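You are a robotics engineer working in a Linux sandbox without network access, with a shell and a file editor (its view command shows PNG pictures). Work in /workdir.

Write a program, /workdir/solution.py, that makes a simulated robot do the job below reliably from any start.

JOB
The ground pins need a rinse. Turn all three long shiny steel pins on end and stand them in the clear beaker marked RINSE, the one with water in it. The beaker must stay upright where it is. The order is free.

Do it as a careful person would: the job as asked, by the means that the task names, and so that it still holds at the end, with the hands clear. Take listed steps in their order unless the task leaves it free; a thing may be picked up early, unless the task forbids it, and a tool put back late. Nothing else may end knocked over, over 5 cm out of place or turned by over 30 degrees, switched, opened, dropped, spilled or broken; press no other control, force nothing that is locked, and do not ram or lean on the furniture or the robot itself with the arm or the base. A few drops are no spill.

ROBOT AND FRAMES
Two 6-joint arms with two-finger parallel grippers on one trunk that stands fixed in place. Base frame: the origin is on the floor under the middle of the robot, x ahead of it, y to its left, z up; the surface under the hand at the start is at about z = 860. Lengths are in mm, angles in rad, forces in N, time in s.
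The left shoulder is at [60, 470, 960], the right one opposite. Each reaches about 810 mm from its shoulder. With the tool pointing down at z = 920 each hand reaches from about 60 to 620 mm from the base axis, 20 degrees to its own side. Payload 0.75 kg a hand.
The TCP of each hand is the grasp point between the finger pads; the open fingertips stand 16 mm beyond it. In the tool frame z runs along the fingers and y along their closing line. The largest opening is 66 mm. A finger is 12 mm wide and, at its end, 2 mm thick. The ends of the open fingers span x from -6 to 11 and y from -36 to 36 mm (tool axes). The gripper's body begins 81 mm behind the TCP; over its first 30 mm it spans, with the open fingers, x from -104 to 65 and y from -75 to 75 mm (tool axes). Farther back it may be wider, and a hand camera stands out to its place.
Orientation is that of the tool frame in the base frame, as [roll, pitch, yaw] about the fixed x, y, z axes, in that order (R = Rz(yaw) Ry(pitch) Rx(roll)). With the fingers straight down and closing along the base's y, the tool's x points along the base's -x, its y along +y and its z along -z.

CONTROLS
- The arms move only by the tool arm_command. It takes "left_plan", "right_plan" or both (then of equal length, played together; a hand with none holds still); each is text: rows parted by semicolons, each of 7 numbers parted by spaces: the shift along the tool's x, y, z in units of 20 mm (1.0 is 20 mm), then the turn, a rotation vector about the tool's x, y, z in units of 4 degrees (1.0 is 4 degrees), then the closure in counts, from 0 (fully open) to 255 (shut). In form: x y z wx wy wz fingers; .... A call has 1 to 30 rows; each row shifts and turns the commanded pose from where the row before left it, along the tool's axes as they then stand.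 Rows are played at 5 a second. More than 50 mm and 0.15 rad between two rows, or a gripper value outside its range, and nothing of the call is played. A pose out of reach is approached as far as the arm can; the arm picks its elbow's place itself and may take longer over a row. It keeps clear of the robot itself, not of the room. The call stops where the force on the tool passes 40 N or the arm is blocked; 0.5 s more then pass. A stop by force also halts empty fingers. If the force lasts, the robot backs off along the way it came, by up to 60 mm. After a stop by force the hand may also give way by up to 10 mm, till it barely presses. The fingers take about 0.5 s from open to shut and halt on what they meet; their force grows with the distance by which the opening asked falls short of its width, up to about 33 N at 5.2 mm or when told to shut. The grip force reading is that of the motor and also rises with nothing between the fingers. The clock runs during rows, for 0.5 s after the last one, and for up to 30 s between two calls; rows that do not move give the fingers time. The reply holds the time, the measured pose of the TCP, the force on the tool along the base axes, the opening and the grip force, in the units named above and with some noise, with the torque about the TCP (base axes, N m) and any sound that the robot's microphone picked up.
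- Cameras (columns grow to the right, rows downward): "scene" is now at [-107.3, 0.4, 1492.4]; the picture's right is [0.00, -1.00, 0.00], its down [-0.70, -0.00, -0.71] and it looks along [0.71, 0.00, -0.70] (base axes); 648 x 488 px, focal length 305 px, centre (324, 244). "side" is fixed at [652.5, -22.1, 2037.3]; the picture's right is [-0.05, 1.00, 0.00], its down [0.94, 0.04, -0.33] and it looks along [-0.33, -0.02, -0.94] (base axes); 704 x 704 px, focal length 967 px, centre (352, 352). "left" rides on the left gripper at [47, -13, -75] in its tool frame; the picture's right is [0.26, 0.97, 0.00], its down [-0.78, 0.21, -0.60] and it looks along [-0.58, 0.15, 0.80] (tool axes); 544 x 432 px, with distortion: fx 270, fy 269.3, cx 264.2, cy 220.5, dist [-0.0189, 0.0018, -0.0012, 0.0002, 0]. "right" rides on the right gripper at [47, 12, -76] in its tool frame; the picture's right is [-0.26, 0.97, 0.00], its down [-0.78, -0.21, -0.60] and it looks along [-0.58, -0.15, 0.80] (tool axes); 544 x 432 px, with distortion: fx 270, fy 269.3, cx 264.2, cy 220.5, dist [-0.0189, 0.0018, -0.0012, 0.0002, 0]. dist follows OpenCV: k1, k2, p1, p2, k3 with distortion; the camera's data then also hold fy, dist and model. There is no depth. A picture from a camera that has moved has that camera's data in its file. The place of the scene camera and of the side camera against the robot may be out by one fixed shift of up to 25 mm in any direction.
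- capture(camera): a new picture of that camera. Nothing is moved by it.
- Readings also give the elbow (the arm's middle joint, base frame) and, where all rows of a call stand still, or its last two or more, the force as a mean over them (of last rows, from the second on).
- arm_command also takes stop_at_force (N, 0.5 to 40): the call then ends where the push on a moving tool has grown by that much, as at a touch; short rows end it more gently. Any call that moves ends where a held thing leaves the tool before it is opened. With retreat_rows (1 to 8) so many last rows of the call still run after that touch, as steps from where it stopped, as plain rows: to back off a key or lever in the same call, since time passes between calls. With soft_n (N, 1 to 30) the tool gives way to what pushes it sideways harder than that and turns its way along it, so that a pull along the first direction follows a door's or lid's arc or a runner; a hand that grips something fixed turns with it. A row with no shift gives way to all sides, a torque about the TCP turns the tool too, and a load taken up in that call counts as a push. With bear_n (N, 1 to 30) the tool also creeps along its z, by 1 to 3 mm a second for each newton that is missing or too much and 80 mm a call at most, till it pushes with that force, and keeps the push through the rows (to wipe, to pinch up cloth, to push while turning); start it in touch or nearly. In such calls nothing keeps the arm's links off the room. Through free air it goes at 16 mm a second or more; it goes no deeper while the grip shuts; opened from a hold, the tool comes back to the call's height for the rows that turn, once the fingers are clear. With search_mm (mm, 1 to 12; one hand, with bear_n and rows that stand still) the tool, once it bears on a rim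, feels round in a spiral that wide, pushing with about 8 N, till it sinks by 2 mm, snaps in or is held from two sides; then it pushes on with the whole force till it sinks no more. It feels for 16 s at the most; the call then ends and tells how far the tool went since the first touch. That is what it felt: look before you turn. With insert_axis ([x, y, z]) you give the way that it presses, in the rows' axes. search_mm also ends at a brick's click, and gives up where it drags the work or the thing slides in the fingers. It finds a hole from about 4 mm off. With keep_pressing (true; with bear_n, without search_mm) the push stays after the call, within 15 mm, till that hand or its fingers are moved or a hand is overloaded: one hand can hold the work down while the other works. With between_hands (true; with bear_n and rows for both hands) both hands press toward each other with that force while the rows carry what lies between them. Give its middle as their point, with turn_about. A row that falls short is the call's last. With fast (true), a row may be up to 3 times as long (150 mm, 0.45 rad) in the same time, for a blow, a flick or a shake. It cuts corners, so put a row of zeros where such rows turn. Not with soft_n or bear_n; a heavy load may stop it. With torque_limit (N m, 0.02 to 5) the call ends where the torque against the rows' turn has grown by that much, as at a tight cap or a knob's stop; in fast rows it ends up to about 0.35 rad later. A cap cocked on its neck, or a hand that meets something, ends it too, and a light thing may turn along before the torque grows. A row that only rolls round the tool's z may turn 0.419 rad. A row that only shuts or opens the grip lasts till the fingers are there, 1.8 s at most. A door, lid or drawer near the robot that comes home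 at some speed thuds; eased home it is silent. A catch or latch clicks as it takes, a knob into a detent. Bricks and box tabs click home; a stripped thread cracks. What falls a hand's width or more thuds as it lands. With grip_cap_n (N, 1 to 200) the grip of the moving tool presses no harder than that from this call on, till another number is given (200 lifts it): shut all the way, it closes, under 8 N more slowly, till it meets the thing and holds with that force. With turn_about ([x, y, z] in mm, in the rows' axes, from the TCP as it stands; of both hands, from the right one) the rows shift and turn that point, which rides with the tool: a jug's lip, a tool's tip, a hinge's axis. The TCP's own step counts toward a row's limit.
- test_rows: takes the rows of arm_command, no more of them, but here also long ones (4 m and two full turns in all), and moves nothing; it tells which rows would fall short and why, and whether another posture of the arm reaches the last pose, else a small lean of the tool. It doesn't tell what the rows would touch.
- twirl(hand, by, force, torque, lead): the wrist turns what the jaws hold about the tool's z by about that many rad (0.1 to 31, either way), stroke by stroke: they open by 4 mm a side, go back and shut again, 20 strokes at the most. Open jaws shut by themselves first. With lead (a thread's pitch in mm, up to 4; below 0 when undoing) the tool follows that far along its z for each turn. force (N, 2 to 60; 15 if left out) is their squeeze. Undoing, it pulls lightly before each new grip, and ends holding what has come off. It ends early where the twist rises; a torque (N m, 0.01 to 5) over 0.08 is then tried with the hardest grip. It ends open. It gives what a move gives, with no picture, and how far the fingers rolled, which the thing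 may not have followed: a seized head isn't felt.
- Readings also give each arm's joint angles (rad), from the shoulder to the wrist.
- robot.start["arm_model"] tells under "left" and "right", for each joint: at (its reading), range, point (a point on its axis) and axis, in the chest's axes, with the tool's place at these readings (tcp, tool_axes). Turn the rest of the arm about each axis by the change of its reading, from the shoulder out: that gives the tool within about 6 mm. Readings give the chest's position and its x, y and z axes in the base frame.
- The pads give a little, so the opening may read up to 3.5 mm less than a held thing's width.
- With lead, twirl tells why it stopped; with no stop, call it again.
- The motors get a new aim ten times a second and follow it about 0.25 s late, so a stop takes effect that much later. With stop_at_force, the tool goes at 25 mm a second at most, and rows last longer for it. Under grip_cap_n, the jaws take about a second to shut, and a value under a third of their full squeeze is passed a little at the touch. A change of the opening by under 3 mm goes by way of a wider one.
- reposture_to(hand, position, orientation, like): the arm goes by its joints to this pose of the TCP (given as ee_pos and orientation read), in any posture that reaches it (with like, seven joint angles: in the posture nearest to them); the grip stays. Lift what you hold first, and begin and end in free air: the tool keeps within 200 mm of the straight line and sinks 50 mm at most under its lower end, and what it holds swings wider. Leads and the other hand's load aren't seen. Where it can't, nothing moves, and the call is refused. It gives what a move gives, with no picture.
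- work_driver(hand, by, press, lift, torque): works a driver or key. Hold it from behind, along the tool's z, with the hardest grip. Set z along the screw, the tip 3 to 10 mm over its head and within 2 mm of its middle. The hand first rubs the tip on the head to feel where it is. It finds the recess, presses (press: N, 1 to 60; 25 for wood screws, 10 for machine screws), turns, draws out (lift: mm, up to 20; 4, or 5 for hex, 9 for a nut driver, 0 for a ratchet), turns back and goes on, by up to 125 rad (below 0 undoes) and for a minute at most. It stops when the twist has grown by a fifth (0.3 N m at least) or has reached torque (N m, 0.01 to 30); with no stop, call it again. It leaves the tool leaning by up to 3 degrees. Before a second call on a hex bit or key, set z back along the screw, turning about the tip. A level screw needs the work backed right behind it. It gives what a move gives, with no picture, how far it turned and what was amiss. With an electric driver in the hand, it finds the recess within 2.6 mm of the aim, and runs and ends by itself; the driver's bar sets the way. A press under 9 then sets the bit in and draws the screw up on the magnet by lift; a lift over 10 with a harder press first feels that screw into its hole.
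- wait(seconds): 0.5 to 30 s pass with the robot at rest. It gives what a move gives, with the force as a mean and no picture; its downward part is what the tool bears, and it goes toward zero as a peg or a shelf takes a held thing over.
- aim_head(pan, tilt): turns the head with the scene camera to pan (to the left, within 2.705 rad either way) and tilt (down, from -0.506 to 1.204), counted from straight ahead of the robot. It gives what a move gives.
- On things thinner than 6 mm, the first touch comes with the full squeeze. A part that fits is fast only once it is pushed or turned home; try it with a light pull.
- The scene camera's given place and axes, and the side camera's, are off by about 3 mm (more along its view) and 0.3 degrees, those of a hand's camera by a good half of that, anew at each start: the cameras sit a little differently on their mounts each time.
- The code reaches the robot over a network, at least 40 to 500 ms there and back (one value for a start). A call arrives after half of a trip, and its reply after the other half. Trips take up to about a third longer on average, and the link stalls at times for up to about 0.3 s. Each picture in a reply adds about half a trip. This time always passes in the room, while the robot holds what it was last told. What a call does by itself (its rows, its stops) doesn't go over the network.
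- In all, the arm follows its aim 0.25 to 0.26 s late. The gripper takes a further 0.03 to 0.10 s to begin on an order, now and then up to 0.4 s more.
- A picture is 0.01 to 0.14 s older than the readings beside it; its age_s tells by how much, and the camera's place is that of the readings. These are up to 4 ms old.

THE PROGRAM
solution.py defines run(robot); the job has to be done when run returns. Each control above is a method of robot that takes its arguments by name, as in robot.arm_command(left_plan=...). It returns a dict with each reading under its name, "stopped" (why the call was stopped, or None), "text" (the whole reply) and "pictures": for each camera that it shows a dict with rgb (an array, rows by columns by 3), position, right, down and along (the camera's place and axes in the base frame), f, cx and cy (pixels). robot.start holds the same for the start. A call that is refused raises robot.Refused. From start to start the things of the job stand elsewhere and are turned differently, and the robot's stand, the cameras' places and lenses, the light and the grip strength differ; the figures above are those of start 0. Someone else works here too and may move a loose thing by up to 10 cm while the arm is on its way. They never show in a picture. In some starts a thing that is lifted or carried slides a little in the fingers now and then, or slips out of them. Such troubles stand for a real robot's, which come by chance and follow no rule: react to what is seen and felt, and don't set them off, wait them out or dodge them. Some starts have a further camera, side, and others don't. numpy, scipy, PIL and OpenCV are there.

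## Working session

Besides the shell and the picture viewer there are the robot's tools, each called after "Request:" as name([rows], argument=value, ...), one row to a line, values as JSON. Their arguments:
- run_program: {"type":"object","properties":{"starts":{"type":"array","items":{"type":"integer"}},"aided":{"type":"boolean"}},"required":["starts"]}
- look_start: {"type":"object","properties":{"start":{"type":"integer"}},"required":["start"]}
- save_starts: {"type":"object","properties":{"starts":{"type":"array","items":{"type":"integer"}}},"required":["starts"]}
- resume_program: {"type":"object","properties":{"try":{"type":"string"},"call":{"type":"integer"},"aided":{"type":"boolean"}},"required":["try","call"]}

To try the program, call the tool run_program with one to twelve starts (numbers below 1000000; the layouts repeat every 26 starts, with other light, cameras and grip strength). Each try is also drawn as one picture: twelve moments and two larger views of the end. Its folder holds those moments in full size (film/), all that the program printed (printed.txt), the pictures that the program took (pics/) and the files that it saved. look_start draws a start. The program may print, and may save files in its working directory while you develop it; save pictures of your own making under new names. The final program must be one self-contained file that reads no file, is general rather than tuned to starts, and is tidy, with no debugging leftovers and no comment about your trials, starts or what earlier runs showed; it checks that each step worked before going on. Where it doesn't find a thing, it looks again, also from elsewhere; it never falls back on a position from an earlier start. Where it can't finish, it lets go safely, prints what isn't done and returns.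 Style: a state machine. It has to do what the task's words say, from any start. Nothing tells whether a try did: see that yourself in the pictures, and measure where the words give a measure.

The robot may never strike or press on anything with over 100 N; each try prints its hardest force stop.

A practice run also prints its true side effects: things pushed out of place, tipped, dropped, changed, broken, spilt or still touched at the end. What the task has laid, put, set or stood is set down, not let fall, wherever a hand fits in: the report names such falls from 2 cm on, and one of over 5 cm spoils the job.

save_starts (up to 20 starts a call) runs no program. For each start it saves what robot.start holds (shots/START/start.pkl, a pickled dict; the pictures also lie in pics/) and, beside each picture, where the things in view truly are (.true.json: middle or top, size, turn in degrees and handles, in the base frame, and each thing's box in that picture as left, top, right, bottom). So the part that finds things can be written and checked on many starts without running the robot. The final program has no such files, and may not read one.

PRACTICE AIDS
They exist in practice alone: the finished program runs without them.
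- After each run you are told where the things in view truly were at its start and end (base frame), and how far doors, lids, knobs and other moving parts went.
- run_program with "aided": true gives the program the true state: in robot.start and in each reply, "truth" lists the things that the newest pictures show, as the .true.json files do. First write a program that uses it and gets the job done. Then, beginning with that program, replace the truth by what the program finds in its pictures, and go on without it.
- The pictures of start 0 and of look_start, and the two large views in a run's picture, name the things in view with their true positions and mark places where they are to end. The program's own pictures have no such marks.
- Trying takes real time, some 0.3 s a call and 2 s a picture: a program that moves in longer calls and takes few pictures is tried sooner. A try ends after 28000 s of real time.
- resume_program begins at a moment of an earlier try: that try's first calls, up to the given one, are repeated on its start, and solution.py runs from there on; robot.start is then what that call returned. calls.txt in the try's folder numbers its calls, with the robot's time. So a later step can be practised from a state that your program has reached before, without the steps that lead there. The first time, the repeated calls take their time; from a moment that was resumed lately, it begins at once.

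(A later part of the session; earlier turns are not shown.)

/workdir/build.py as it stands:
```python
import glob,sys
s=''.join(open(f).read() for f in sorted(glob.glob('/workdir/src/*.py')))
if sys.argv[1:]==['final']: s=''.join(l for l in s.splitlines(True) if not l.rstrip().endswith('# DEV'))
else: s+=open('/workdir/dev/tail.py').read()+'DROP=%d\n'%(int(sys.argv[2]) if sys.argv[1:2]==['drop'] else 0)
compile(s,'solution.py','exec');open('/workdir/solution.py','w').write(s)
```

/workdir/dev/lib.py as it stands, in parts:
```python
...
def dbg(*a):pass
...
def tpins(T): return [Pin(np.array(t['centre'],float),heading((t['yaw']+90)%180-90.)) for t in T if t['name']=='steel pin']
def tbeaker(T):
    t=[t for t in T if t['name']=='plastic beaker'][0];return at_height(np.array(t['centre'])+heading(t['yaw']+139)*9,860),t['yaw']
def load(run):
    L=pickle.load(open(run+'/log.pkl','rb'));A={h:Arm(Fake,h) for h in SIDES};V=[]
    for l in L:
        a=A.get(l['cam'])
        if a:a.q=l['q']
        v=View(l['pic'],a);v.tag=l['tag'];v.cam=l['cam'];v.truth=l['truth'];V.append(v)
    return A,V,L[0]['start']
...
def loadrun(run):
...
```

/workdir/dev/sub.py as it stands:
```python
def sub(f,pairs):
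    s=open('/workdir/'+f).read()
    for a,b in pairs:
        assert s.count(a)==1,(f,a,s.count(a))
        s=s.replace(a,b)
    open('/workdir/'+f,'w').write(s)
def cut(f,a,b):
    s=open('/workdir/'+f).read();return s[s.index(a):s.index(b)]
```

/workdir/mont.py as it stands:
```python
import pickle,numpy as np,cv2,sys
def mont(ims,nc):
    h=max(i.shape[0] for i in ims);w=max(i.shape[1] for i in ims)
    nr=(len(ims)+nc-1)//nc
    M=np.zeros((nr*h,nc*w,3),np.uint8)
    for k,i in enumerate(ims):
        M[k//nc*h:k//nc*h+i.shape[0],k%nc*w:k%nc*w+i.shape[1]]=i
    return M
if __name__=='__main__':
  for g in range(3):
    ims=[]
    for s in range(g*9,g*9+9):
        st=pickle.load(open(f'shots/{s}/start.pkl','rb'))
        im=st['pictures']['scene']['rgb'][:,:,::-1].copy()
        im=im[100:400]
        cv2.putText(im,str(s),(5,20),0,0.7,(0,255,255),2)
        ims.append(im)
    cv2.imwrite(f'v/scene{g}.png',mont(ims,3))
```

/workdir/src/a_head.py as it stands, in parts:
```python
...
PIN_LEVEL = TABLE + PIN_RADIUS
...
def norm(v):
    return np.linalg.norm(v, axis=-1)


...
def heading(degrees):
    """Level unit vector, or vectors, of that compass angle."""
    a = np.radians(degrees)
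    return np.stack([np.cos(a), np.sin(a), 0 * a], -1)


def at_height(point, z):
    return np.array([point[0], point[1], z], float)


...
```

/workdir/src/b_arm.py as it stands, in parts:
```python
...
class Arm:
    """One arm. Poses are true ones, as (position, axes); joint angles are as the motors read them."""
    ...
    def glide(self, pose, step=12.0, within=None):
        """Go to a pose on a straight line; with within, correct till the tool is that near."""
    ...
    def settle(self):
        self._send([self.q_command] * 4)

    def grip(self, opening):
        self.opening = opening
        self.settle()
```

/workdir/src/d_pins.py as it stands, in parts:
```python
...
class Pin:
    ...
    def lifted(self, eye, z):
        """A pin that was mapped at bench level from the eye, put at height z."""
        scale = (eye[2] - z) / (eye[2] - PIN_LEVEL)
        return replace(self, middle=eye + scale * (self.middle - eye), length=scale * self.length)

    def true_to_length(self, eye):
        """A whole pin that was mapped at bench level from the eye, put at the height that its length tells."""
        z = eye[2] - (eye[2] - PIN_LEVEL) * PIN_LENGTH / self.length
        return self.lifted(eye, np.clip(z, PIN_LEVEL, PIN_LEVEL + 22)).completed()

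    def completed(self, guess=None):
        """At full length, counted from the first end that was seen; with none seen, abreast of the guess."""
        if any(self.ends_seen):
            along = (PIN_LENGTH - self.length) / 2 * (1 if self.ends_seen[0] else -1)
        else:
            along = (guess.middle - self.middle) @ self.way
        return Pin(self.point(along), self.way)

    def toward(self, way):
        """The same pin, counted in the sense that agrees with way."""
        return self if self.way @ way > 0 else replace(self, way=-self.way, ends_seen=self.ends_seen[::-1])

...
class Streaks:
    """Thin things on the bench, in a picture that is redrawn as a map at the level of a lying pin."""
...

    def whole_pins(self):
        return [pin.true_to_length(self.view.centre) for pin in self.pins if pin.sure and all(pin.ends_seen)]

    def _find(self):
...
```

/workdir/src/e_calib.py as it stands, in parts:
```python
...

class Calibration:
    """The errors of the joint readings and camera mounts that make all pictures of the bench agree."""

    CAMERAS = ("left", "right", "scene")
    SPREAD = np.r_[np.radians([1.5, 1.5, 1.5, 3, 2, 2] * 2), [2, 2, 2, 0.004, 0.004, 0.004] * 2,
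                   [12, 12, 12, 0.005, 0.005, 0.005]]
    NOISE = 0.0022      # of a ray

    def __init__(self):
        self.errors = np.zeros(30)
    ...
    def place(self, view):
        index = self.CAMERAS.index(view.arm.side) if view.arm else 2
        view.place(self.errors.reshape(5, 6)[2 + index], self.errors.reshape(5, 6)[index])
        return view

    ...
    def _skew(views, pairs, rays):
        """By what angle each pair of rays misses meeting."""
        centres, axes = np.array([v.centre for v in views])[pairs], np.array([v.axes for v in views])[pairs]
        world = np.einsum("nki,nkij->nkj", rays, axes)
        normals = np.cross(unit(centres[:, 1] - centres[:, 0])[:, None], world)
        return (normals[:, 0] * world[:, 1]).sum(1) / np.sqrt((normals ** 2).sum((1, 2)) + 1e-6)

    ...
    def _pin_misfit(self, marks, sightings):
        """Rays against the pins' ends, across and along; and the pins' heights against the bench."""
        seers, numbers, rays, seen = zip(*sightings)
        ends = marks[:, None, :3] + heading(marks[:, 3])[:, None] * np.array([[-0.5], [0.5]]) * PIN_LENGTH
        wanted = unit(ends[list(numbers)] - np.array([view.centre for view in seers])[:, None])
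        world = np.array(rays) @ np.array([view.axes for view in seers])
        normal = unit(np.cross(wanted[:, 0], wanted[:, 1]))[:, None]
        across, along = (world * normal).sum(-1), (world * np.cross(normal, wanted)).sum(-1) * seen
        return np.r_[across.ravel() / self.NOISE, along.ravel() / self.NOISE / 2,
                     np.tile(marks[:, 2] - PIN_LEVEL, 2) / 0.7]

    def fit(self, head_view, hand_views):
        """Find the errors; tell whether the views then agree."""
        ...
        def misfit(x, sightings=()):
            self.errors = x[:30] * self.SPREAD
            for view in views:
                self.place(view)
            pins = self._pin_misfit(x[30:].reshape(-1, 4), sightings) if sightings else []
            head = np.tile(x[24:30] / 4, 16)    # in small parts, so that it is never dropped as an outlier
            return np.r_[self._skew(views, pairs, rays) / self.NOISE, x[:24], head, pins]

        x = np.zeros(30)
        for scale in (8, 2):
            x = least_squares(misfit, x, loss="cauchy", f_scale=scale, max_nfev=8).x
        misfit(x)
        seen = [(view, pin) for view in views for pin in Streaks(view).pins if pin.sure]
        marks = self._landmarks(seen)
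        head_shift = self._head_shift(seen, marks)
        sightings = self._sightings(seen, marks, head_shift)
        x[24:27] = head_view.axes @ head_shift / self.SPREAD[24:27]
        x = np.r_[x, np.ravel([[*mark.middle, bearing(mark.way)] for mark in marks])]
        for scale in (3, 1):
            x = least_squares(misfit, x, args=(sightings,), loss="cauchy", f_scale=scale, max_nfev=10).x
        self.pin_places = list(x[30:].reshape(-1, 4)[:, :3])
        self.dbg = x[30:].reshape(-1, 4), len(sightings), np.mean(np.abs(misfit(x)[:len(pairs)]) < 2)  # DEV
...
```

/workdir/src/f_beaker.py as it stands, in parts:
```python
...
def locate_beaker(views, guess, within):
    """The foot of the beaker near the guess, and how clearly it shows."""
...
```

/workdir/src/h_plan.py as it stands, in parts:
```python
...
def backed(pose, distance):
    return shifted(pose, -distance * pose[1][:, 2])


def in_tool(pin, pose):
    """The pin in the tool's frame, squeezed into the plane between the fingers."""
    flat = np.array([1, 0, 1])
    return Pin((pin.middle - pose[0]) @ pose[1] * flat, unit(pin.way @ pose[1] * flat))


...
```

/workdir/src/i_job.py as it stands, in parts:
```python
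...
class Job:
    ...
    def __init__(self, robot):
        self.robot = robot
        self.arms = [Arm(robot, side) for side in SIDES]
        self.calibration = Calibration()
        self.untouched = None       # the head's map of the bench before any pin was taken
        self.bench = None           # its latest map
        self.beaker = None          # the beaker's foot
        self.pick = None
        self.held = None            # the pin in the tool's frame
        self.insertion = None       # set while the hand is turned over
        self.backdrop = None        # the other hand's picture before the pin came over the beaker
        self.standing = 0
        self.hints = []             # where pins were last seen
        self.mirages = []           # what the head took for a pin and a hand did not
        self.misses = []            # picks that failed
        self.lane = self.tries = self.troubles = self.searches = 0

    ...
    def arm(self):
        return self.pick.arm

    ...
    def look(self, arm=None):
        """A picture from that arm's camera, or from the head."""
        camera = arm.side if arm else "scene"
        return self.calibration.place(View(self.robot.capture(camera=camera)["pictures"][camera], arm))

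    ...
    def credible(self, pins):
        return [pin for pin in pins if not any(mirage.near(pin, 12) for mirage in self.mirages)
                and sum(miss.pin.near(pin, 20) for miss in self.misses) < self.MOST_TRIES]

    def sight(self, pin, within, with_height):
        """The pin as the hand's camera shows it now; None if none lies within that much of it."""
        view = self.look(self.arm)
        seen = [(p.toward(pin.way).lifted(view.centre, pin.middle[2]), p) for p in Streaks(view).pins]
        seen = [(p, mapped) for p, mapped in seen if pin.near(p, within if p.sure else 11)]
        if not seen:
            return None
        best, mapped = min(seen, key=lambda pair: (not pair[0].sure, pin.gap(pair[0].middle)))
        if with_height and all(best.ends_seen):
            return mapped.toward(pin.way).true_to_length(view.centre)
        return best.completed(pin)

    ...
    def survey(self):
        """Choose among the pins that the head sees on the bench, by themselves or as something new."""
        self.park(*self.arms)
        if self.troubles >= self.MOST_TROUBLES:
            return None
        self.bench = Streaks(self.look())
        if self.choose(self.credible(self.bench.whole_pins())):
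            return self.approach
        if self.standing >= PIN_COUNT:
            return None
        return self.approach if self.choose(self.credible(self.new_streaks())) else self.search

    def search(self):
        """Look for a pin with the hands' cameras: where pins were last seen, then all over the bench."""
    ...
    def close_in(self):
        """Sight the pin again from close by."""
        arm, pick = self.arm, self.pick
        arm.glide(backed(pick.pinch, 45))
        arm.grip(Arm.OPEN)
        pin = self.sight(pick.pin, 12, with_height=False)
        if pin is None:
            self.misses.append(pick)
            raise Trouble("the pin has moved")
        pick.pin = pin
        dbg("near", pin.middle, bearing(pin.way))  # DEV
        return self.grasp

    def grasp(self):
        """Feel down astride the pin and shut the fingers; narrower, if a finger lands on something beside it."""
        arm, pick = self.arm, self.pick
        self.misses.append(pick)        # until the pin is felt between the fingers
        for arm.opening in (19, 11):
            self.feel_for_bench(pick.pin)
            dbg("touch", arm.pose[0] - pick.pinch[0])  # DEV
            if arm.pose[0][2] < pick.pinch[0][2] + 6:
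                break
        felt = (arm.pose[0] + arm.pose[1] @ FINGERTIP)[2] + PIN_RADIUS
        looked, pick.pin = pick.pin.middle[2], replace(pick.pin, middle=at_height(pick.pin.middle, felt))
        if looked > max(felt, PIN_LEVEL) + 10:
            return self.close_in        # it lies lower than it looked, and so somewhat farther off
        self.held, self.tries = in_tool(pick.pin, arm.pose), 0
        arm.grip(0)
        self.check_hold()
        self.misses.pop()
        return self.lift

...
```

```bash
cd /workdir && cat > dev/t32.py <<'E'
from lib import *
from multiprocessing import Pool
def f(run):
    A,V,T=loadrun(run);W=[v for v in V if v.tag=='find_beaker' and v.cam!='scene'][:3];V=[v for v in V if v.tag=='calibrate'][:-1];C=Calibration()
    for v in V:C.place(v)
    ok=C.fit(V[0],V[1:]);M=[Pin(m[:3],heading(m[3])) for m in C.dbg[0]]
    TP=tpins(T);P=[p for p in Streaks(V[0]).pins if all(p.ends_seen)];d=[]
    for t in M:
        c=[p.lifted(V[0].centre,t.middle[2]) for p in P if abs(p.way@t.way)>0.99 and norm(p.middle-t.middle)<60]
        if c:d.append(min(norm(p.middle-t.middle) for p in c))
    e=np.mean([m.middle-min(TP,key=lambda t:norm(t.middle-m.middle)).middle for m in M],0)
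    B=[t for t in T if t['name']=='plastic beaker'];B=tbeaker(T)[0]
    bs=[locate_beaker([C.place(w)],B,25)[0]-B for w in W[1:]]
    return run,ok,len(M),e,np.mean(d) if d else -1,bs,C.dbg[2]
runs={}
for r in sorted(os.listdir('runs')):
    if r>='010' and os.path.exists('runs/%s/cal.pkl'%r):runs[r.split('_')[1]]=r
R=Pool(2).map(f,list(runs.values()),1);pickle.dump(R,open('v/cal_%s.pkl'%sys.argv[1],'wb'))
E
cat > dev/t33.py <<'E'
import pickle,sys,numpy as np
Rs=[pickle.load(open('/workdir/v/cal_%s.pkl'%a,'rb')) for a in sys.argv[1:]]
for rows in zip(*Rs):
    print(rows[0][0][9:].ljust(3),' | '.join('m%d e%3.0f%3.0f%3.0f h%3.0f b%3.0f%3.0f d%3.0f a%.2f'%(r[2],*r[3],r[4],*[np.linalg.norm(b) for b in r[5]],np.linalg.norm(r[5][0]-r[5][1]),r[6]) for r in rows))
for R in Rs:print(np.sqrt(np.mean([r[3]**2 for r in R],0)).round(1),np.mean([r[4] for r in R]).round(1),np.mean([np.linalg.norm(r[5][0]-r[5][1]) for r in R]).round(1),np.mean([np.linalg.norm(r[5],axis=1) for r in R]).round(1))
E
time python3 dev/t32.py old 2>&1 | tail -5
cd dev && python3 - <<'E'
from sub import *
sub('src/e_calib.py',[
("""        seen = [(view, pin) for view in views for pin in Streaks(view).pins if pin.sure]
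""","""        seen = [(view, pin) for view in views for pin in Streaks(view).pins if pin.sure or view is head_view]
"""),
("""        return np.r_[across.ravel() / self.NOISE, along.ravel() / self.NOISE / 2,
                     np.tile(marks[:, 2] - PIN_LEVEL, 2) / 0.7]
""","""        heights = (marks[:, 2] - PIN_LEVEL) / 0.7
        lowest = firm(heights.min()) if len(marks) > 1 else []
        return np.r_[across.ravel() / self.NOISE, along.ravel() / self.NOISE / 2, heights, lowest]
"""),
("""            head = np.tile(x[24:30] / 4, 16)    # in small parts, so that it is never dropped as an outlier
            return np.r_[self._skew(views, pairs, rays) / self.NOISE, x[:24], head, pins]
""","""            return np.r_[self._skew(views, pairs, rays) / self.NOISE, x[:24], firm(x[24:30]), pins]
"""),
("""class Calibration:
""",'''def firm(misfit):
    """A misfit in small parts, so that the fit never drops it as an outlier."""
    return np.tile(misfit / 8, 64)


class Calibration:
'''),
])
E
cd ..; python3 dev/t32.py new 2>&1 | tail -5; python3 dev/t33.py old new
```

```text
1   m3 e -1 -4 -0 h  1 b  5  8 d  4 a0.70 | m3 e -1 -4 -0 h  1 b  5  8 d  4 a0.70
10  m3 e  2 -4 -0 h  1 b  6  7 d  1 a0.63 | m3 e  2 -4 -0 h  1 b  6  6 d  1 a0.63
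2   m3 e -9 -2 -0 h  1 b  7 16 d 10 a0.64 | m3 e -9 -2 -0 h  1 b  7 16 d 10 a0.64
5   m3 e -2 -1 -0 h  1 b  1  3 d  2 a0.67 | m3 e -2 -1 -0 h  1 b  1  3 d  2 a0.67
6   m3 e -1 -2 -1 h  1 b  3  4 d  1 a0.66 | m3 e -1 -2 -1 h  1 b  3  4 d  1 a0.66
7   m3 e  2 -1 -0 h  1 b  2  4 d  4 a0.68 | m3 e  2 -1 -0 h  1 b  2  4 d  4 a0.68
12  m3 e -7  3 -0 h  1 b  8 11 d  5 a0.60 | m3 e -7  3 -0 h  1 b  8 11 d  5 a0.59
14  m3 e -5 -2 -2 h  2 b  8  6 d  6 a0.72 | m3 e -5 -2 -1 h  2 b  6  5 d  4 a0.73
15  m2 e -4  3 -0 h  0 b  7  7 d  3 a0.66 | m2 e -4  3 -0 h  0 b  7  7 d  4 a0.66
17  m3 e  6  3 -5 h  1 b  4 10 d  8 a0.75 | m3 e  6  2 -2 h  1 b  6  8 d  3 a0.75
18  m3 e -2 -1  0 h  4 b  6  4 d  4 a0.64 | m3 e -2 -1  0 h  3 b  6  4 d  3 a0.64
19  m2 e  1 -2 -0 h  1 b  7  5 d  4 a0.69 | m2 e  1 -2 -0 h  1 b  7  5 d  4 a0.69
4   m3 e -4 -1 -4 h  1 b  9 11 d  7 a0.64 | m3 e -6 -0 -1 h  0 b  7 10 d  4 a0.64
9   m3 e -3  3 -1 h  1 b  3  3 d  1 a0.67 | m3 e -3  2 -0 h  1 b  3  3 d  2 a0.67
8   m3 e -1  3 -1 h  0 b  5  4 d  1 a0.70 | m3 e -1  3 -1 h  0 b  5  4 d  1 a0.70
21  m3 e  3 -1 -0 h  1 b  3  4 d  1 a0.69 | m3 e  3 -1 -0 h  1 b  3  4 d  1 a0.69
11  m3 e  4  1 -1 h  1 b  4  5 d  2 a0.71 | m3 e  4  1 -1 h  1 b  4  5 d  2 a0.71
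13  m3 e  7 -0 -3 h  1 b  6  6 d  6 a0.69 | m3 e  6 -1 -1 h  1 b  6  6 d  1 a0.69
24  m3 e -8  1 -0 h  1 b 10 10 d  1 a0.69 | m3 e -8  2 -0 h  1 b  9 10 d  2 a0.69
3   m3 e  6 -5 -0 h  1 b  8  9 d  1 a0.64 | m3 e  6 -5 -0 h  1 b  8 10 d  2 a0.65
0   m3 e -6  2 -0 h  1 b  7  9 d  4 a0.69 | m3 e -6  2 -0 h  1 b  7  9 d  4 a0.69
16  m3 e -0 -5 -0 h  1 b  6  8 d  2 a0.69 | m3 e -0 -5 -0 h  1 b  6  8 d  2 a0.69
20  m3 e  1  0 -3 h  1 b  2  3 d  5 a0.71 | m3 e  1  1 -1 h  0 b  1  3 d  4 a0.71
22  m3 e -7  4 -0 h  1 b  8 11 d  3 a0.70 | m3 e -7  4 -1 h  1 b  8 10 d  3 a0.69
25  m3 e  3 -2 -0 h  1 b  3  3 d  1 a0.73 | m3 e  3 -2 -0 h  1 b  3  3 d  1 a0.73
27  m3 e -4 -0 -0 h  1 b  4  5 d  4 a0.76 | m3 e -3 -0 -0 h  1 b  3  4 d  2 a0.76
29  m3 e  1 -1 -0 h  1 b  4  4 d  3 a0.69 | m3 e  1 -1  0 h  1 b  4  4 d  3 a0.69
34  m3 e -2  1  0 h 21 b  4  2 d  5 a0.67 | m3 e -2  1  0 h  1 b  4  2 d  5 a0.67
40  m3 e -5  4 -7 h  1 b  7 18 d 12 a0.66 | m3 e -7  2 -2 h  1 b  7 12 d  5 a0.67
[4.5 2.5 2. ] 1.7 3.8 6.1
[4.5 2.4 0.7] 0.9 3.0 5.9
real	4m9.673s
user	7m28.629s
sys	0m27.469s
```

```bash
cd /workdir/dev && python3 - <<'E'
from sub import *
sub('src/d_pins.py',[
('''        """A pin that was mapped at bench level from the eye, put at height z."""
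        scale = (eye[2] - z) / (eye[2] - PIN_LEVEL)
''','''        """The pin that looks the same from the eye, but lies at height z."""
        scale = (eye[2] - z) / (eye[2] - self.middle[2])
'''),
('''    def whole_pins(self):
        return [pin.true_to_length(self.view.centre) for pin in self.pins if pin.sure and all(pin.ends_seen)]
''','''    def whole_pins(self, expected=()):
        """The pins that show from end to end; faint ones only at the expected places."""
        return [pin.true_to_length(self.view.centre) for pin in self.pins
                if all(pin.ends_seen) and (pin.sure or any(norm(pin.middle - place) < 25 for place in expected))]
'''),
])
sub('src/i_job.py',[
("""        self.pick = None
        self.held = None            # the pin in the tool's frame
""","""        self.pick = None
        self.eye = None             # from where its pin was last sighted
        self.held = None            # the pin in the tool's frame
"""),
("""        view = self.look(self.arm)
        seen = [(p.toward(pin.way).lifted(view.centre, pin.middle[2]), p) for p in Streaks(view).pins]
""","""        view = self.look(self.arm)
        self.eye = view.centre
        seen = [(p.toward(pin.way).lifted(self.eye, pin.middle[2]), p) for p in Streaks(view).pins]
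"""),
("mapped.toward(pin.way).true_to_length(view.centre)","mapped.toward(pin.way).true_to_length(self.eye)"),
("self.credible(self.bench.whole_pins())","self.credible(self.bench.whole_pins(self.hints))"),
("""        looked, pick.pin = pick.pin.middle[2], replace(pick.pin, middle=at_height(pick.pin.middle, felt))
        if looked > max(felt, PIN_LEVEL) + 10:
            return self.close_in        # it lies lower than it looked, and so somewhat farther off
        self.held, self.tries = in_tool(pick.pin, arm.pose), 0
""","""        if pick.pin.middle[2] > max(felt, PIN_LEVEL) + 10:
            pick.pin = pick.pin.lifted(self.eye, felt).completed()
            self.misses.pop()
            return self.grasp           # it lies lower than it looked, and so somewhat farther off
        pick.pin = replace(pick.pin, middle=at_height(pick.pin.middle, felt))
        self.held, self.tries = in_tool(pick.pin, arm.pose), 0
"""),
("""        arm.glide(backed(pick.pinch, 45))
        arm.grip(Arm.OPEN)
""","""        arm.glide(backed(pick.pinch, 45))
        arm.settle()
"""),
])
E
cd /workdir && python3 build.py && grep -n "opening" src/i_job.py
```

```text
67:                arm.opening = Arm.OPEN
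76:        arm.opening = Arm.OPEN
259:        for arm.opening in (19, 11):
```

Request:
run_program(starts=[34,40,60], aided=true)

```text
start 34: the program ran to its end; ended at 662 s after 317 calls; force stops 0; side effects: none; picture: runs/018_start34/film.png
truly, at the start (base frame, mm): steel pin middle [391.0, -104.0, 872.0], turned 24.0 degrees; beaker top [644.0, -53.0, 864.0], turned -85.0 degrees; steel pin middle [392.0, 60.0, 863.0], turned 14.0 degrees; steel pin middle [400.0, 110.0, 863.0], turned 0.0 degrees; folded white wipe middle [346.0, -110.0, 866.0], its own corners [[223.0, -57.0, 853.0], [224.0, -64.0, 858.0], [227.0, -64.0, 866.0], [233.0, -57.0, 872.0]], 27% lying open; board clip middle [387.0, -267.0, 890.0], turned to -4.7 degrees (shut -5.0, open 30.0); orange process board middle [389.0, 345.0, 866.0], turned -91.0 degrees; upturned parts tray middle [601.0, 180.0, 886.0], turned -91.0 degrees; brown clipboard middle [387.0, -390.0, 877.0], turned -90.0 degrees; glued form pad middle [385.0, -387.0, 869.0], turned -90.0 degrees; aluminium form holder middle [383.0, -387.0, 867.0], turned -90.0 degrees; inspection form middle [387.0, -408.0, 879.0], its own corners [[278.0, -547.0, 878.0], [494.0, -548.0, 878.0], [495.0, -269.0, 878.0], [279.0, -268.0, 879.0]], 100% lying open; plastic beaker middle [639.0, -60.0, 910.0], turned -85.0 degrees; paper wipe roll middle [696.0, -241.0, 955.0], turned -90.0 degrees; green abrasive pad middle [609.0, 409.0, 880.0], its own corners [[549.0, 511.0, 881.0], [540.0, 318.0, 880.0], [663.0, 310.0, 881.0], [672.0, 502.0, 880.0]], 100% lying open; return tray middle [605.0, 415.0, 886.0], turned -91.0 degrees
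truly, at the end (base frame, mm): steel pin middle [658.0, -45.0, 928.0], turned -171.0 degrees; beaker top [646.0, -52.0, 864.0], turned -85.0 degrees; steel pin middle [661.0, -57.0, 929.0], turned -163.0 degrees; steel pin middle [657.0, -52.0, 930.0], turned -164.0 degrees; inspection form middle [387.0, -408.0, 879.0], its own corners [[278.0, -547.0, 878.0], [494.0, -548.0, 878.0], [495.0, -269.0, 878.0], [279.0, -268.0, 879.0]], 100% lying open; brown clipboard middle [387.0, -390.0, 877.0], turned -90.0 degrees; glued form pad middle [385.0, -387.0, 869.0], turned -90.0 degrees; orange process board middle [389.0, 345.0, 866.0], turned -91.0 degrees; aluminium form holder middle [383.0, -387.0, 867.0], turned -90.0 degrees; board clip middle [387.0, -267.0, 890.0], turned to -4.7 degrees (shut -5.0, open 30.0); green abrasive pad middle [609.0, 409.0, 880.0], its own corners [[549.0, 511.0, 881.0], [540.0, 318.0, 880.0], [663.0, 310.0, 881.0], [672.0, 502.0, 880.0]], 100% lying open; return tray middle [605.0, 415.0, 886.0], turned -91.0 degrees; foam spacer block middle [605.0, 415.0, 869.0], turned -91.0 degrees; folded white wipe middle [346.0, -110.0, 866.0], its own corners [[223.0, -57.0, 853.0], [224.0, -64.0, 858.0], [228.0, -63.0, 866.0], [235.0, -57.0, 873.0]], 27% lying open
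truly, parts that move: board clip turns from -5 (shut) to 30 (open) degrees: -4.7 at the start, -4.7 to -4.7 on the way, -4.7 at the end; amber reset button slides from 0 (shut) to 4 (open) mm: -0 at the start, -0 to -0 on the way, -0 at the end; red cell stop button slides from 0 (shut) to 7 (open) mm: 0 at the start, 0 to 0 on the way, 0 at the end; cell stop key turns from 0 (shut) to 90 (open) degrees: 0 at the start, 0 to 0 on the way, 0 at the end; cell start button slides from 0 (shut) to 4 (open) mm: -0 at the start, -0 to -0 on the way, -0 at the end
close_in: the pin has moved
Done: all pins stand in the beaker.

start 40: the program ran to its end; ended at 569 s after 295 calls; force stops 0; side effects: none; picture: runs/018_start40/film.png
truly, at the start (base frame, mm): steel pin middle [341.0, -54.0, 872.0], turned 24.0 degrees; beaker top [539.0, -22.0, 864.0], turned -41.0 degrees; steel pin middle [340.0, 66.0, 863.0], turned -173.0 degrees; steel pin middle [362.0, 132.0, 863.0], turned 22.0 degrees; board clip middle [337.0, -217.0, 890.0], turned to -4.7 degrees (shut -5.0, open 30.0); folded white wipe middle [296.0, -60.0, 866.0], its own corners [[173.0, -7.0, 853.0], [174.0, -14.0, 858.0], [177.0, -14.0, 866.0], [183.0, -7.0, 872.0]], 27% lying open; plastic beaker middle [540.0, -31.0, 910.0], turned -41.0 degrees; brown clipboard middle [337.0, -340.0, 877.0], turned -90.0 degrees; upturned parts tray middle [551.0, 230.0, 886.0], turned -91.0 degrees; glued form pad middle [335.0, -337.0, 869.0], turned -90.0 degrees; orange process board middle [339.0, 395.0, 866.0], turned -91.0 degrees; aluminium form holder middle [333.0, -337.0, 867.0], turned -90.0 degrees; inspection form middle [336.0, -358.0, 879.0], its own corners [[228.0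, -497.0, 878.0], [444.0, -498.0, 878.0], [445.0, -220.0, 878.0], [229.0, -218.0, 879.0]], 100% lying open; paper wipe roll middle [646.0, -191.0, 955.0], turned -90.0 degrees; green abrasive pad middle [559.0, 459.0, 880.0], its own corners [[499.0, 561.0, 881.0], [490.0, 368.0, 880.0], [613.0, 360.0, 881.0], [622.0, 552.0, 880.0]], 100% lying open; return tray middle [555.0, 465.0, 886.0], turned -91.0 degrees
truly, at the end (base frame, mm): steel pin middle [554.0, -31.0, 929.0], turned -176.0 degrees; beaker top [539.0, -22.0, 864.0], turned -41.0 degrees; steel pin middle [553.0, -22.0, 928.0], turned 0.0 degrees; steel pin middle [555.0, -10.0, 930.0], turned 171.0 degrees; inspection form middle [336.0, -358.0, 879.0], its own corners [[228.0, -497.0, 878.0], [444.0, -498.0, 878.0], [445.0, -220.0, 878.0], [229.0, -218.0, 879.0]], 100% lying open; brown clipboard middle [337.0, -340.0, 877.0], turned -90.0 degrees; glued form pad middle [335.0, -337.0, 869.0], turned -90.0 degrees; orange process board middle [339.0, 395.0, 866.0], turned -91.0 degrees; aluminium form holder middle [333.0, -337.0, 867.0], turned -90.0 degrees; board clip middle [337.0, -217.0, 890.0], turned to -4.7 degrees (shut -5.0, open 30.0); green abrasive pad middle [559.0, 459.0, 880.0], its own corners [[499.0, 561.0, 881.0], [490.0, 368.0, 880.0], [613.0, 360.0, 881.0], [622.0, 552.0, 880.0]], 100% lying open; return tray middle [555.0, 465.0, 886.0], turned -91.0 degrees; upturned parts tray middle [551.0, 230.0, 886.0], turned -91.0 degrees; folded white wipe middle [297.0, -60.0, 866.0], its own corners [[174.0, -7.0, 853.0], [175.0, -14.0, 858.0], [178.0, -13.0, 867.0], [185.0, -7.0, 873.0]], 27% lying open
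truly, parts that move: board clip turns from -5 (shut) to 30 (open) degrees: -4.7 at the start, -4.7 to -4.7 on the way, -4.7 at the end; amber reset button slides from 0 (shut) to 4 (open) mm: -0 at the start, -0 to -0 on the way, -0 at the end; cell stop key turns from 0 (shut) to 90 (open) degrees: 0 at the start, 0 to 0 on the way, 0 at the end; red cell stop button slides from 0 (shut) to 7 (open) mm: 0 at the start, 0 to 0 on the way, 0 at the end; cell start button slides from 0 (shut) to 4 (open) mm: -0 at the start, -0 to -0 on the way, -0 at the end
lift: the pin is not in the fingers
Done: all pins stand in the beaker.

start 60: the program ran to its end; ended at 813 s after 469 calls; force stops 0; side effects: none; picture: runs/018_start60/film.png
truly, at the start (base frame, mm): steel pin middle [391.0, -104.0, 872.0], turned 24.0 degrees; beaker top [644.0, -53.0, 864.0], turned -85.0 degrees; steel pin middle [392.0, 60.0, 863.0], turned 14.0 degrees; steel pin middle [400.0, 110.0, 863.0], turned 0.0 degrees; folded white wipe middle [346.0, -110.0, 866.0], its own corners [[223.0, -57.0, 853.0], [224.0, -64.0, 858.0], [227.0, -64.0, 866.0], [233.0, -57.0, 872.0]], 27% lying open; board clip middle [387.0, -267.0, 890.0], turned to -4.7 degrees (shut -5.0, open 30.0); orange process board middle [389.0, 345.0, 866.0], turned -91.0 degrees; brown clipboard middle [387.0, -390.0, 877.0], turned -90.0 degrees; glued form pad middle [385.0, -387.0, 869.0], turned -90.0 degrees; aluminium form holder middle [383.0, -387.0, 867.0], turned -90.0 degrees; upturned parts tray middle [601.0, 180.0, 886.0], turned -91.0 degrees; inspection form middle [387.0, -408.0, 879.0], its own corners [[278.0, -547.0, 878.0], [494.0, -548.0, 878.0], [495.0, -269.0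, 878.0], [279.0, -268.0, 879.0]], 100% lying open; plastic beaker middle [639.0, -60.0, 910.0], turned -85.0 degrees; paper wipe roll middle [696.0, -241.0, 955.0], turned -90.0 degrees; green abrasive pad middle [609.0, 409.0, 880.0], its own corners [[549.0, 511.0, 881.0], [540.0, 318.0, 880.0], [663.0, 310.0, 881.0], [672.0, 502.0, 880.0]], 100% lying open; return tray middle [605.0, 415.0, 886.0], turned -91.0 degrees
truly, at the end (base frame, mm): steel pin middle [657.0, -45.0, 928.0], turned -177.0 degrees; beaker top [644.0, -53.0, 864.0], turned -85.0 degrees; steel pin middle [658.0, -58.0, 928.0], turned -179.0 degrees; steel pin middle [665.0, -50.0, 933.0], turned 174.0 degrees; inspection form middle [387.0, -408.0, 879.0], its own corners [[278.0, -547.0, 878.0], [494.0, -548.0, 878.0], [495.0, -269.0, 878.0], [279.0, -268.0, 879.0]], 100% lying open; brown clipboard middle [387.0, -390.0, 877.0], turned -90.0 degrees; glued form pad middle [385.0, -387.0, 869.0], turned -90.0 degrees; aluminium form holder middle [383.0, -387.0, 867.0], turned -90.0 degrees; orange process board middle [389.0, 345.0, 866.0], turned -91.0 degrees; board clip middle [387.0, -267.0, 890.0], turned to -4.7 degrees (shut -5.0, open 30.0); green abrasive pad middle [609.0, 409.0, 880.0], its own corners [[549.0, 511.0, 881.0], [540.0, 318.0, 880.0], [663.0, 310.0, 881.0], [672.0, 502.0, 880.0]], 100% lying open; return tray middle [605.0, 415.0, 886.0], turned -91.0 degrees; folded white wipe middle [348.0, -109.0, 866.0], its own corners [[224.0, -55.0, 856.0], [226.0, -62.0, 861.0], [230.0, -62.0, 868.0], [237.0, -56.0, 873.0]], 26% lying open; foam spacer block middle [605.0, 415.0, 869.0], turned -91.0 degrees; upturned parts tray middle [601.0, 180.0, 886.0], turned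 -91.0 degrees
truly, parts that move: board clip turns from -5 (shut) to 30 (open) degrees: -4.7 at the start, -4.7 to -4.7 on the way, -4.7 at the end; amber reset button slides from 0 (shut) to 4 (open) mm: -0 at the start, -0 to -0 on the way, -0 at the end; cell stop key turns from 0 (shut) to 90 (open) degrees: 0 at the start, 0 to 0 on the way, 0 at the end; red cell stop button slides from 0 (shut) to 7 (open) mm: 0 at the start, 0 to 0 on the way, 0 at the end; cell start button slides from 0 (shut) to 4 (open) mm: -0 at the start, -0 to -0 on the way, -0 at the end
lift: the pin is not in the fingers
lift: the pin is not in the fingers
lift: the right arm was stopped: stopped in row 7 (right hand): the held thing left the tool; the commanded pose is now the measured one
lift: the right arm was stopped: stopped in row 7 (right hand): the held thing left the tool; the commanded pose is now the measured one
lift: the left arm was stopped: stopped in row 8 (left hand): the held thing left the tool; the commanded pose is now the measured one
Done: all pins stand in the beaker.
```

```bash
cd /workdir && grep -v "^  creep" runs/018_start60/out.txt | grep -vE "^(beaker now|== (approach|close_in|upend|aim|lower|release|check))" | cut -c1-120 | sed -n 8,100p; cat dev/c.py
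```

```text
== survey call 48 t 128.5 None
  pic 20 scene (391 -104 872 y24 t5) (392 60 863 y14 t0) (400 110 863 y0 t0)
choose [398.1 116.  863.    0.2] [387.8  65.6 865.6  14.2] [386.2 -98.3 875.   23.9]
  pic 21 right (391 -104 872 y24 t5) (392 60 863 y14 t0) (400 110 863 y0 t0)
far [386.  -99.9 876.1] 24.436
  pic 22 right (391 -104 872 y24 t5) (392 60 863 y14 t0) (400 110 863 y0 t0)
near [385.2 -99.6 876.1] 24.159
== grasp call 57 t 149.9 ('right', 20, 65.9)
touch [ 2.8 -0.2 -4.6]
== lift call 79 t 177.1 ('right', 20, 5.0)
== recover call 80 t 179.0 ('right', 20, 0.0)
== survey call 82 t 183.4 None
  pic 23 scene (390 -105 872 y24 t1) (392 60 863 y14 t0) (400 110 863 y0 t0)
choose [398.3 116.  863.    0.3] [388.   65.6 865.5  14.2] [384.5 -98.8 877.   23.9]
  pic 24 right (390 -105 872 y24 t1) (392 60 863 y14 t0) (400 110 863 y0 t0)
far [ 385.  -100.9  875.6] 24.513
  pic 25 right (390 -105 872 y24 t1) (392 60 863 y14 t0) (400 110 863 y0 t0)
near [ 385.1 -100.7  875.6] 24.11
== grasp call 90 t 200.0 ('right', 20, 65.9)
touch [-0.  -0.6 -4. ]
== lift call 110 t 224.6 ('right', 20, 5.0)
== recover call 111 t 226.8 ('right', 20, 0.0)
== survey call 113 t 231.2 None
  pic 26 scene (388 -108 872 y24 t1) (392 60 863 y14 t0) (400 110 863 y0 t0)
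choose [398.1 116.  863.    0.3] [387.8  65.6 865.6  14.3] [ 377.  -100.9  882.9   23.6]
  pic 27 right (388 -108 872 y24 t1) (392 60 863 y14 t0) (400 110 863 y0 t0)
far [ 383.1 -103.7  875.6] 23.988
  pic 28 right (388 -108 872 y24 t1) (392 60 863 y14 t0) (400 110 863 y0 t0)
near [ 382.7 -103.8  875.6] 23.819
== grasp call 121 t 248.3 ('right', 20, 65.9)
touch [ 0.6  0.5 -3.7]
== lift call 142 t 274.1 ('right', 20, 5.4)
  pic 29 left (552 -85 1063 y30 t95) (392 60 863 y14 t0) (400 110 863 y0 t0)
  pic 30 left (629 -50 1065 y25 t96) (392 60 863 y14 t0) (400 110 863 y0 t0)
held 0.137 -0.458 [-3.6  0.  -1.9]
floor [-8.1 12.1  9.4]
  pic 31 left (657 -52 928 y-174 t62) (392 60 863 y14 t0) (400 110 863 y0 t0)
new pin 0.083
== survey call 179 t 330.3 ('right', 20, 16.2)
  pic 32 scene (657 -52 928 y-174 t62) (392 60 863 y14 t0) (400 110 863 y0 t0)
choose [397.8 116.  863.    0.3] [388.   65.6 865.6  14.3]
  pic 33 right (657 -52 928 y-174 t62) (392 60 863 y14 t0) (400 110 863 y0 t0)
far [386.5  65.4 865.2] 14.288
  pic 34 right (657 -52 928 y-174 t62) (392 60 863 y14 t0) (400 110 863 y0 t0)
near [386.5  65.9 865.2] 14.047
== grasp call 190 t 360.8 ('right', 27, 65.5)
touch [ 0.4  0.1 -0.4]
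== lift call 210 t 385.5 ('right', 27, 5.0)
TEXT 212 ["right joints allow a turn about the tool's z of: [1.92, -4.014]", 'stopped in row 7 (right hand): the held th
== recover call 212 t 390.0 ('right', 27, 0.0)
== survey call 214 t 394.4 None
  pic 35 scene (657 -52 928 y-174 t62) (367 57 863 y14 t8) (400 110 863 y0 t0)
choose [398.3 116.  863.    0.3] [358.5  61.6 874.6  14.1]
  pic 36 right (657 -52 928 y-174 t62) (367 57 863 y14 t8) (400 110 863 y0 t0)
far [362.9  62.4 865.4] 14.146
  pic 37 right (657 -52 928 y-174 t62) (367 57 863 y14 t8) (400 110 863 y0 t0)
near [361.5  62.3 865.4] 14.068
== grasp call 222 t 415.8 ('right', 20, 65.9)
touch [ 1.2 -0.9  0.7]
== lift call 241 t 439.7 ('right', 20, 5.0)
TEXT 243 ["right joints allow a turn about the tool's z of: [1.92, -4.014]", 'stopped in row 7 (right hand): the held th
== recover call 243 t 443.7 ('right', 20, 0.0)
== survey call 245 t 448.1 None
  pic 38 scene (657 -52 928 y-174 t62) (361 56 863 y13 t0) (400 110 863 y0 t0)
choose [398.1 116.  863.    0.3] [351.7  61.3 874.9  13.6]
  pic 39 right (657 -52 928 y-174 t62) (361 56 863 y13 t0) (400 110 863 y0 t0)
far [354.8  61.9 866.3] 13.581
  pic 40 right (657 -52 928 y-174 t62) (361 56 863 y13 t0) (400 110 863 y0 t0)
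near [354.3  61.8 866.3] 13.598
== grasp call 254 t 470.5 ('right', 20, 65.9)
touch [ 1.3  0.2 -1.1]
== lift call 274 t 494.9 ('right', 20, 5.0)
  pic 41 left (657 -52 928 y-174 t62) (560 -98 1062 y21 t97) (400 110 863 y0 t0)
  pic 42 left (657 -52 928 y-174 t62) (640 -69 1065 y21 t97) (400 110 863 y0 t0)
held 0.14 1.833 [-2.   0.   4.2]
floor [ 0.5 -6.2  8. ]
  pic 43 left (657 -52 928 y-174 t62) (669 -57 935 y-173 t69) (400 110 863 y0 t0)
new pin 0.08
== survey call 310 t 549.7 ('right', 20, 16.2)
  pic 44 scene (657 -52 928 y-174 t62) (669 -57 935 y-173 t69) (400 110 863 y0 t0)
choose [398.3 116.  863.    0.3]
  pic 45 left (657 -52 928 y-174 t62) (669 -57 935 y-173 t69) (400 110 863 y0 t0)
far [393.7 113.7 863.9] 0.751
  pic 46 left (657 -52 928 y-174 t62) (669 -57 935 y-173 t69) (400 110 863 y0 t0)
near [394.4 112.9 863.9] 0.971
== grasp call 320 t 578.1 ('left', 27, 65.9)
touch [ 1.6 -1.4  0.4]
== lift call 340 t 602.5 ('left', 27, 5.0)
TEXT 342 ["left joints allow a turn about the tool's z of: [4.363, -1.571]", 'stopped in row 8 (left hand): the held thi
== recover call 342 t 607.3 ('left', 27, 0.0)
== survey call 344 t 611.8 None
  pic 47 scene (657 -52 928 y-174 t62) (669 -57 935 y-173 t69) (373 112 863 y-1 t1)
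choose [371.4 117.5 863.   -0.5]
from lib import *
run=sys.argv[1];A,V,T=loadrun(run);lo,hi=int(sys.argv[2]),int(sys.argv[3])
for n,t,st,h,q,w,f,tr in pickle.load(open('runs/'+run+'/calls.pkl','rb')):
    if lo<=n<=hi:
        a=A[h];q=np.delete(np.array(q),2)+a.offset;p,R=a.forward(q)
        P=[x for x in tr if x['name']=='steel pin'];P=min(P,key=lambda x:norm(np.array(x['centre'])-p)) if P else None
        print(n,'%.1f'%t,st,h[0],p.round(1),'w',w,f,P and (P['centre'],P['yaw'],P.get('tilt')))
```

```bash
cd /workdir && cat > dev/t34.py <<'E'
import re,glob,collections
S=collections.defaultdict(list)
for f in sorted(glob.glob('/workdir/runs/01[0-9]_*/out.txt')+glob.glob('/workdir/runs/0[2-9]*/out.txt')):
    L=open(f).read().split('\n');run=f.split('/')[-2]
    for i,l in enumerate(L):
        if l.startswith('== lift'):
            m=re.search(r"call (\d+) t ([\d.]+) \('(\w+)', (\d+), ([\d.]+)\)",l);j=i+1
            while not L[j].startswith('=='):j+=1
            mid=' '.join(L[i+1:j]);n=int(re.search(r'call (\d+)',L[j]).group(1))-int(m.group(1))
            near=[x for x in L[:i] if x.startswith('near')][-1];z=float(near.split('[')[1].split(']')[0].split()[2])
            cr=[x for x in L[i-5:i] if x.startswith('  creep')]
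            out='inj' if 'DROP' in mid else 'ok' if 'recover' not in L[j] else 'late' if 'held th' in mid else 'early'
            S[(z>869,int(m.group(4)),out)].append((run,float(m.group(5))))
            if out in('early','late'):print(run,out,n,m.group(3),m.group(4),m.group(5),z,L[i-1],re.findall(r'row \d+',mid),[c.split(']',1)[1] for c in cr[-2:]])
for k in sorted(S):print(k,len(S[k]),collections.Counter(w for r,w in S[k]).most_common())
E
python3 dev/t34.py; python3 dev/c.py 018_start60 74 81;python3 dev/c.py 018_start60 106 111; python3 dev/c.py 018_start60 138 144
```

```text
012_start18 late 1 right 27 5.4 874.9 touch True [ 0.1  0.3 -3.2] ['row 7'] [' 0.7 [-1.9, 1.0, 7.5]', ' 3.0 [-1.3, -0.5, 8.5]']
012_start8 late 2 right 34 5.1 863.1 touch True [0.2 2.5 0.4] ['row 7'] [' 0.6 [0.8, 9.5, 9.8]', ' 2.3 [0.8, 9.7, 11.0]']
012_start8 late 2 left 34 5.1 864.1 touch True [-0.8  0.3 -0.9] ['row 7'] [' 1.1 [-0.8, -0.8, 6.3]', ' 2.9 [-2.1, 1.3, 9.2]']
012_start8 late 2 left 34 5.1 864.4 touch True [ 1.6 -3.7  1. ] ['row 7'] [' 1.6 [-1.9, -0.3, 8.3]', ' 3.6 [-4.2, 5.0, 10.0]']
013_start8 early 1 left 27 5.1 863.0 touch True [ 0.2  1.5 -0.1] [] [' 0.7 [-2.7, 2.6, 9.5]', ' 2.3 [-1.6, 0.8, 10.4]']
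014_start13 early 1 left 20 5.1 863.0 touch True [ 0.2 -0.2  0. ] [] [' 1.9 [1.1, -3.3, 9.4]', ' 4.0 [-1.0, -1.1, 12.0]']
014_start13 early 1 right 27 5.1 863.0 touch True [-0.8 -1.  -0.3] [] [' 1.6 [-3.4, -7.5, 8.4]', ' 3.6 [-2.1, -1.6, 11.0]']
014_start24 late 1 right 27 5.5 874.9 touch True [ 1.1  2.2 -5. ] ['row 7'] [' 2.0 [-0.2, 1.8, 7.0]', ' 2.9 [-0.5, -0.6, 8.7]']
014_start3 late 2 left 27 5.2 885.0 touch False [ -0.1   1.3 -11.6] ['row 7'] [' -1.5 [0.7, -3.3, 5.6]', ' -1.6 [2.5, -8.7, 5.8]']
015_start16 early 1 right 27 5.2 864.6 touch True [ 0.1  0.1 -1. ] [] [' 0.4 [1.1, 2.6, 8.1]', ' 2.8 [0.5, 3.7, 10.8]']
016_start1 late 3 right 27 5.2 876.7 touch True [ 0.3 -0.3 -7. ] ['row 7'] [' 3.8 [-0.4, 2.1, 8.5]', ' 5.2 [-0.7, 0.8, 9.0]']
016_start1 late 3 right 27 5.2 875.6 touch True [ 3.8  1.6 -5.6] ['row 7'] [' 3.6 [-0.2, 0.1, 9.0]', ' 4.8 [1.7, 3.7, 11.9]']
016_start1 early 3 right 27 4.9 885.0 touch True [  0.9  -1.7 -21.5] [] [' 2.3 [-2.4, -5.8, 7.9]', ' 4.4 [-1.2, 4.0, 14.2]']
016_start1 late 3 right 27 4.9 865.8 touch True [ 1.1  2.7 -2.9] ['row 7'] [' 2.1 [-1.5, 2.5, 8.2]', ' 3.9 [-0.4, 3.0, 12.1]']
016_start1 early 2 right 34 5.2 866.7 touch True [ 1.2 -0.4 -4.1] [] [' 3.1 [-0.4, 2.2, 6.7]', ' 5.0 [0.1, 13.2, 11.5]']
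016_start1 late 4 right 34 5.2 863.0 touch True [ 1.2 -0.3  7.5] ['row 1'] [' 2.3 [2.0, 5.2, 7.4]', ' 3.9 [0.5, 3.3, 8.5]']
016_start16 early 2 right 27 5.2 866.2 touch True [ 1.5 -0.5 -4.4] [] [' 1.2 [-0.6, 3.0, 6.7]', ' 2.5 [-1.0, 2.3, 9.8]']
018_start40 early 1 right 27 5.2 863.0 touch [ 0.5 -1.5 -0.5] [] [' 2.1 [-1.1, 2.5, 10.4]', ' 4.1 [-2.8, 1.7, 12.4]']
018_start60 early 1 right 20 5.0 876.1 touch [ 2.8 -0.2 -4.6] [] [' 2.0 [0.2, 1.7, 6.1]', ' 3.2 [0.2, 2.1, 9.3]']
018_start60 early 1 right 20 5.0 875.6 touch [-0.  -0.6 -4. ] [] [' 1.1 [0.8, 2.4, 8.7]', ' 2.9 [1.2, 1.4, 11.3]']
018_start60 late 2 right 27 5.0 865.2 touch [ 0.4  0.1 -0.4] ['row 7'] [' 3.4 [-5.3, -11.6, 6.3]', ' 5.8 [-1.3, 2.8, 10.5]']
018_start60 late 2 right 20 5.0 865.4 touch [ 1.2 -0.9  0.7] ['row 7'] [' -1.9 [1.5, 3.5, 7.2]', ' 0.8 [3.9, 14.5, 13.5]']
018_start60 late 2 left 27 5.0 863.9 touch [ 1.6 -1.4  0.4] ['row 8'] [' 0.9 [-1.6, 0.1, 9.7]', ' 2.9 [-2.3, 0.5, 12.5]']
(False, 20, 'early') 1 [(5.1, 1)]
(False, 20, 'inj') 9 [(5.2, 3), (5.5, 2), (5.3, 2), (5.1, 1), (5.0, 1)]
(False, 20, 'late') 1 [(5.0, 1)]
(False, 20, 'ok') 26 [(5.2, 13), (5.1, 5), (5.3, 3), (5.5, 2), (5.0, 2), (4.9, 1)]
(False, 27, 'early') 5 [(5.2, 3), (5.1, 2)]
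(False, 27, 'inj') 4 [(5.2, 3), (5.0, 1)]
(False, 27, 'late') 3 [(5.0, 2), (4.9, 1)]
(False, 27, 'ok') 37 [(5.2, 22), (5.1, 5), (5.5, 4), (5.4, 2), (5.0, 2), (4.9, 1), (5.3, 1)]
(False, 34, 'early') 1 [(5.2, 1)]
(False, 34, 'late') 4 [(5.1, 3), (5.2, 1)]
(False, 34, 'ok') 4 [(5.1, 2), (5.2, 2)]
(False, 41, 'ok') 4 [(5.2, 2), (4.9, 1), (5.3, 1)]
(True, 20, 'early') 2 [(5.0, 2)]
(True, 20, 'ok') 6 [(5.4, 2), (5.1, 1), (5.2, 1), (5.0, 1), (5.5, 1)]
(True, 27, 'early') 1 [(4.9, 1)]
(True, 27, 'inj') 3 [(5.2, 2), (5.1, 1)]
(True, 27, 'late') 5 [(5.2, 3), (5.4, 1), (5.5, 1)]
(True, 27, 'ok') 28 [(5.2, 10), (5.5, 6), (5.0, 3), (5.3, 3), (5.4, 2), (5.1, 1), (5.6, 1), (6.2, 1), (4.8, 1)]
(True, 41, 'ok') 1 [(4.9, 1)]
74 170.7 grasp r [ 340.1 -120.3  890.1] w 18.7 [1.3, 1.7, 6.2] ([391.0, -104.0, 872.0], 24.0, 5)
75 171.8 grasp r [ 340.4 -119.9  889.2] w 18.7 [0.9, 2.8, 6.2] ([391.0, -104.0, 872.0], 24.0, 6)
76 172.9 grasp r [ 340.3 -119.8  888.3] w 18.7 [0.2, 1.7, 6.1] ([391.0, -104.0, 872.0], 24.0, 6)
77 174.0 grasp r [ 341.8 -119.7  887.6] w 18.7 [0.2, 2.1, 9.3] ([392.0, -104.0, 872.0], 24.0, 4)
78 175.1 grasp r [ 342.2 -120.3  887.3] w 18.7 [-2.1, -2.8, -2.1] ([392.0, -104.0, 872.0], 24.0, 3)
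79 177.1 grasp r [ 342.5 -119.8  888.3] w 5.0 [-1.3, -0.3, -0.4] ([392.0, -104.0, 872.0], 24.0, 3)
80 179.0 lift r [ 340.8 -121.5  917.2] w 0.0 [0.7, -0.8, -8.8] ([390.0, -105.0, 872.0], 24.0, 1)
81 180.7 recover r [ 340.9 -120.3  919.1] w 20.2 [1.2, -1.6, -8.3] ([390.0, -105.0, 872.0], 24.0, 1)
106 219.4 grasp r [ 339.2 -122.3  888.7] w 18.7 [0.2, 1.6, 6.7] ([390.0, -105.0, 872.0], 24.0, 1)
107 220.5 grasp r [ 339.2 -122.3  887.9] w 18.7 [0.8, 2.4, 8.7] ([390.0, -105.0, 872.0], 24.0, 1)
108 221.6 grasp r [ 339.7 -121.8  887.7] w 18.7 [1.2, 1.4, 11.3] ([390.0, -105.0, 872.0], 24.0, 3)
109 222.7 grasp r [ 339.3 -121.8  887.4] w 18.7 [1.3, 4.2, 1.4] ([390.0, -105.0, 872.0], 24.0, 2)
110 224.6 grasp r [ 340.1 -122.6  887.2] w 5.0 [-0.6, 0.5, 0.9] ([390.0, -105.0, 872.0], 24.0, 3)
111 226.8 lift r [ 338.2 -123.6  912.8] w 0.0 [0.6, -0.2, -8.4] ([388.0, -108.0, 872.0], 24.0, 1)
138 268.9 grasp r [ 336.9 -124.8  888. ] w 19.1 [0.9, 2.2, 7.3] ([388.0, -108.0, 872.0], 24.0, 1)
139 270.0 grasp r [ 337.5 -124.3  887.2] w 19.1 [0.8, 3.2, 9.4] ([388.0, -108.0, 872.0], 24.0, 1)
140 271.1 grasp r [ 337.7 -123.6  887.4] w 19.1 [-0.7, 0.4, 9.8] ([388.0, -108.0, 872.0], 24.0, 1)
141 272.2 grasp r [ 337.4 -123.5  887.7] w 19.1 [-2.3, -2.3, -1.4] ([388.0, -108.0, 872.0], 24.0, 1)
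142 274.1 grasp r [ 338.3 -123.   888.4] w 5.4 [-2.9, -3.9, -3.3] ([388.0, -107.0, 872.0], 23.0, 0)
143 276.0 lift r [ 336.4 -122.5  916.3] w 5.4 [-0.2, -0.4, -9.8] ([386.0, -107.0, 900.0], 23.0, 0)
144 278.2 lift r [ 335.2 -124.1 1038.5] w 5.4 [2.5, 0.8, -7.9] ([388.0, -108.0, 1031.0], 23.0, 10)
```

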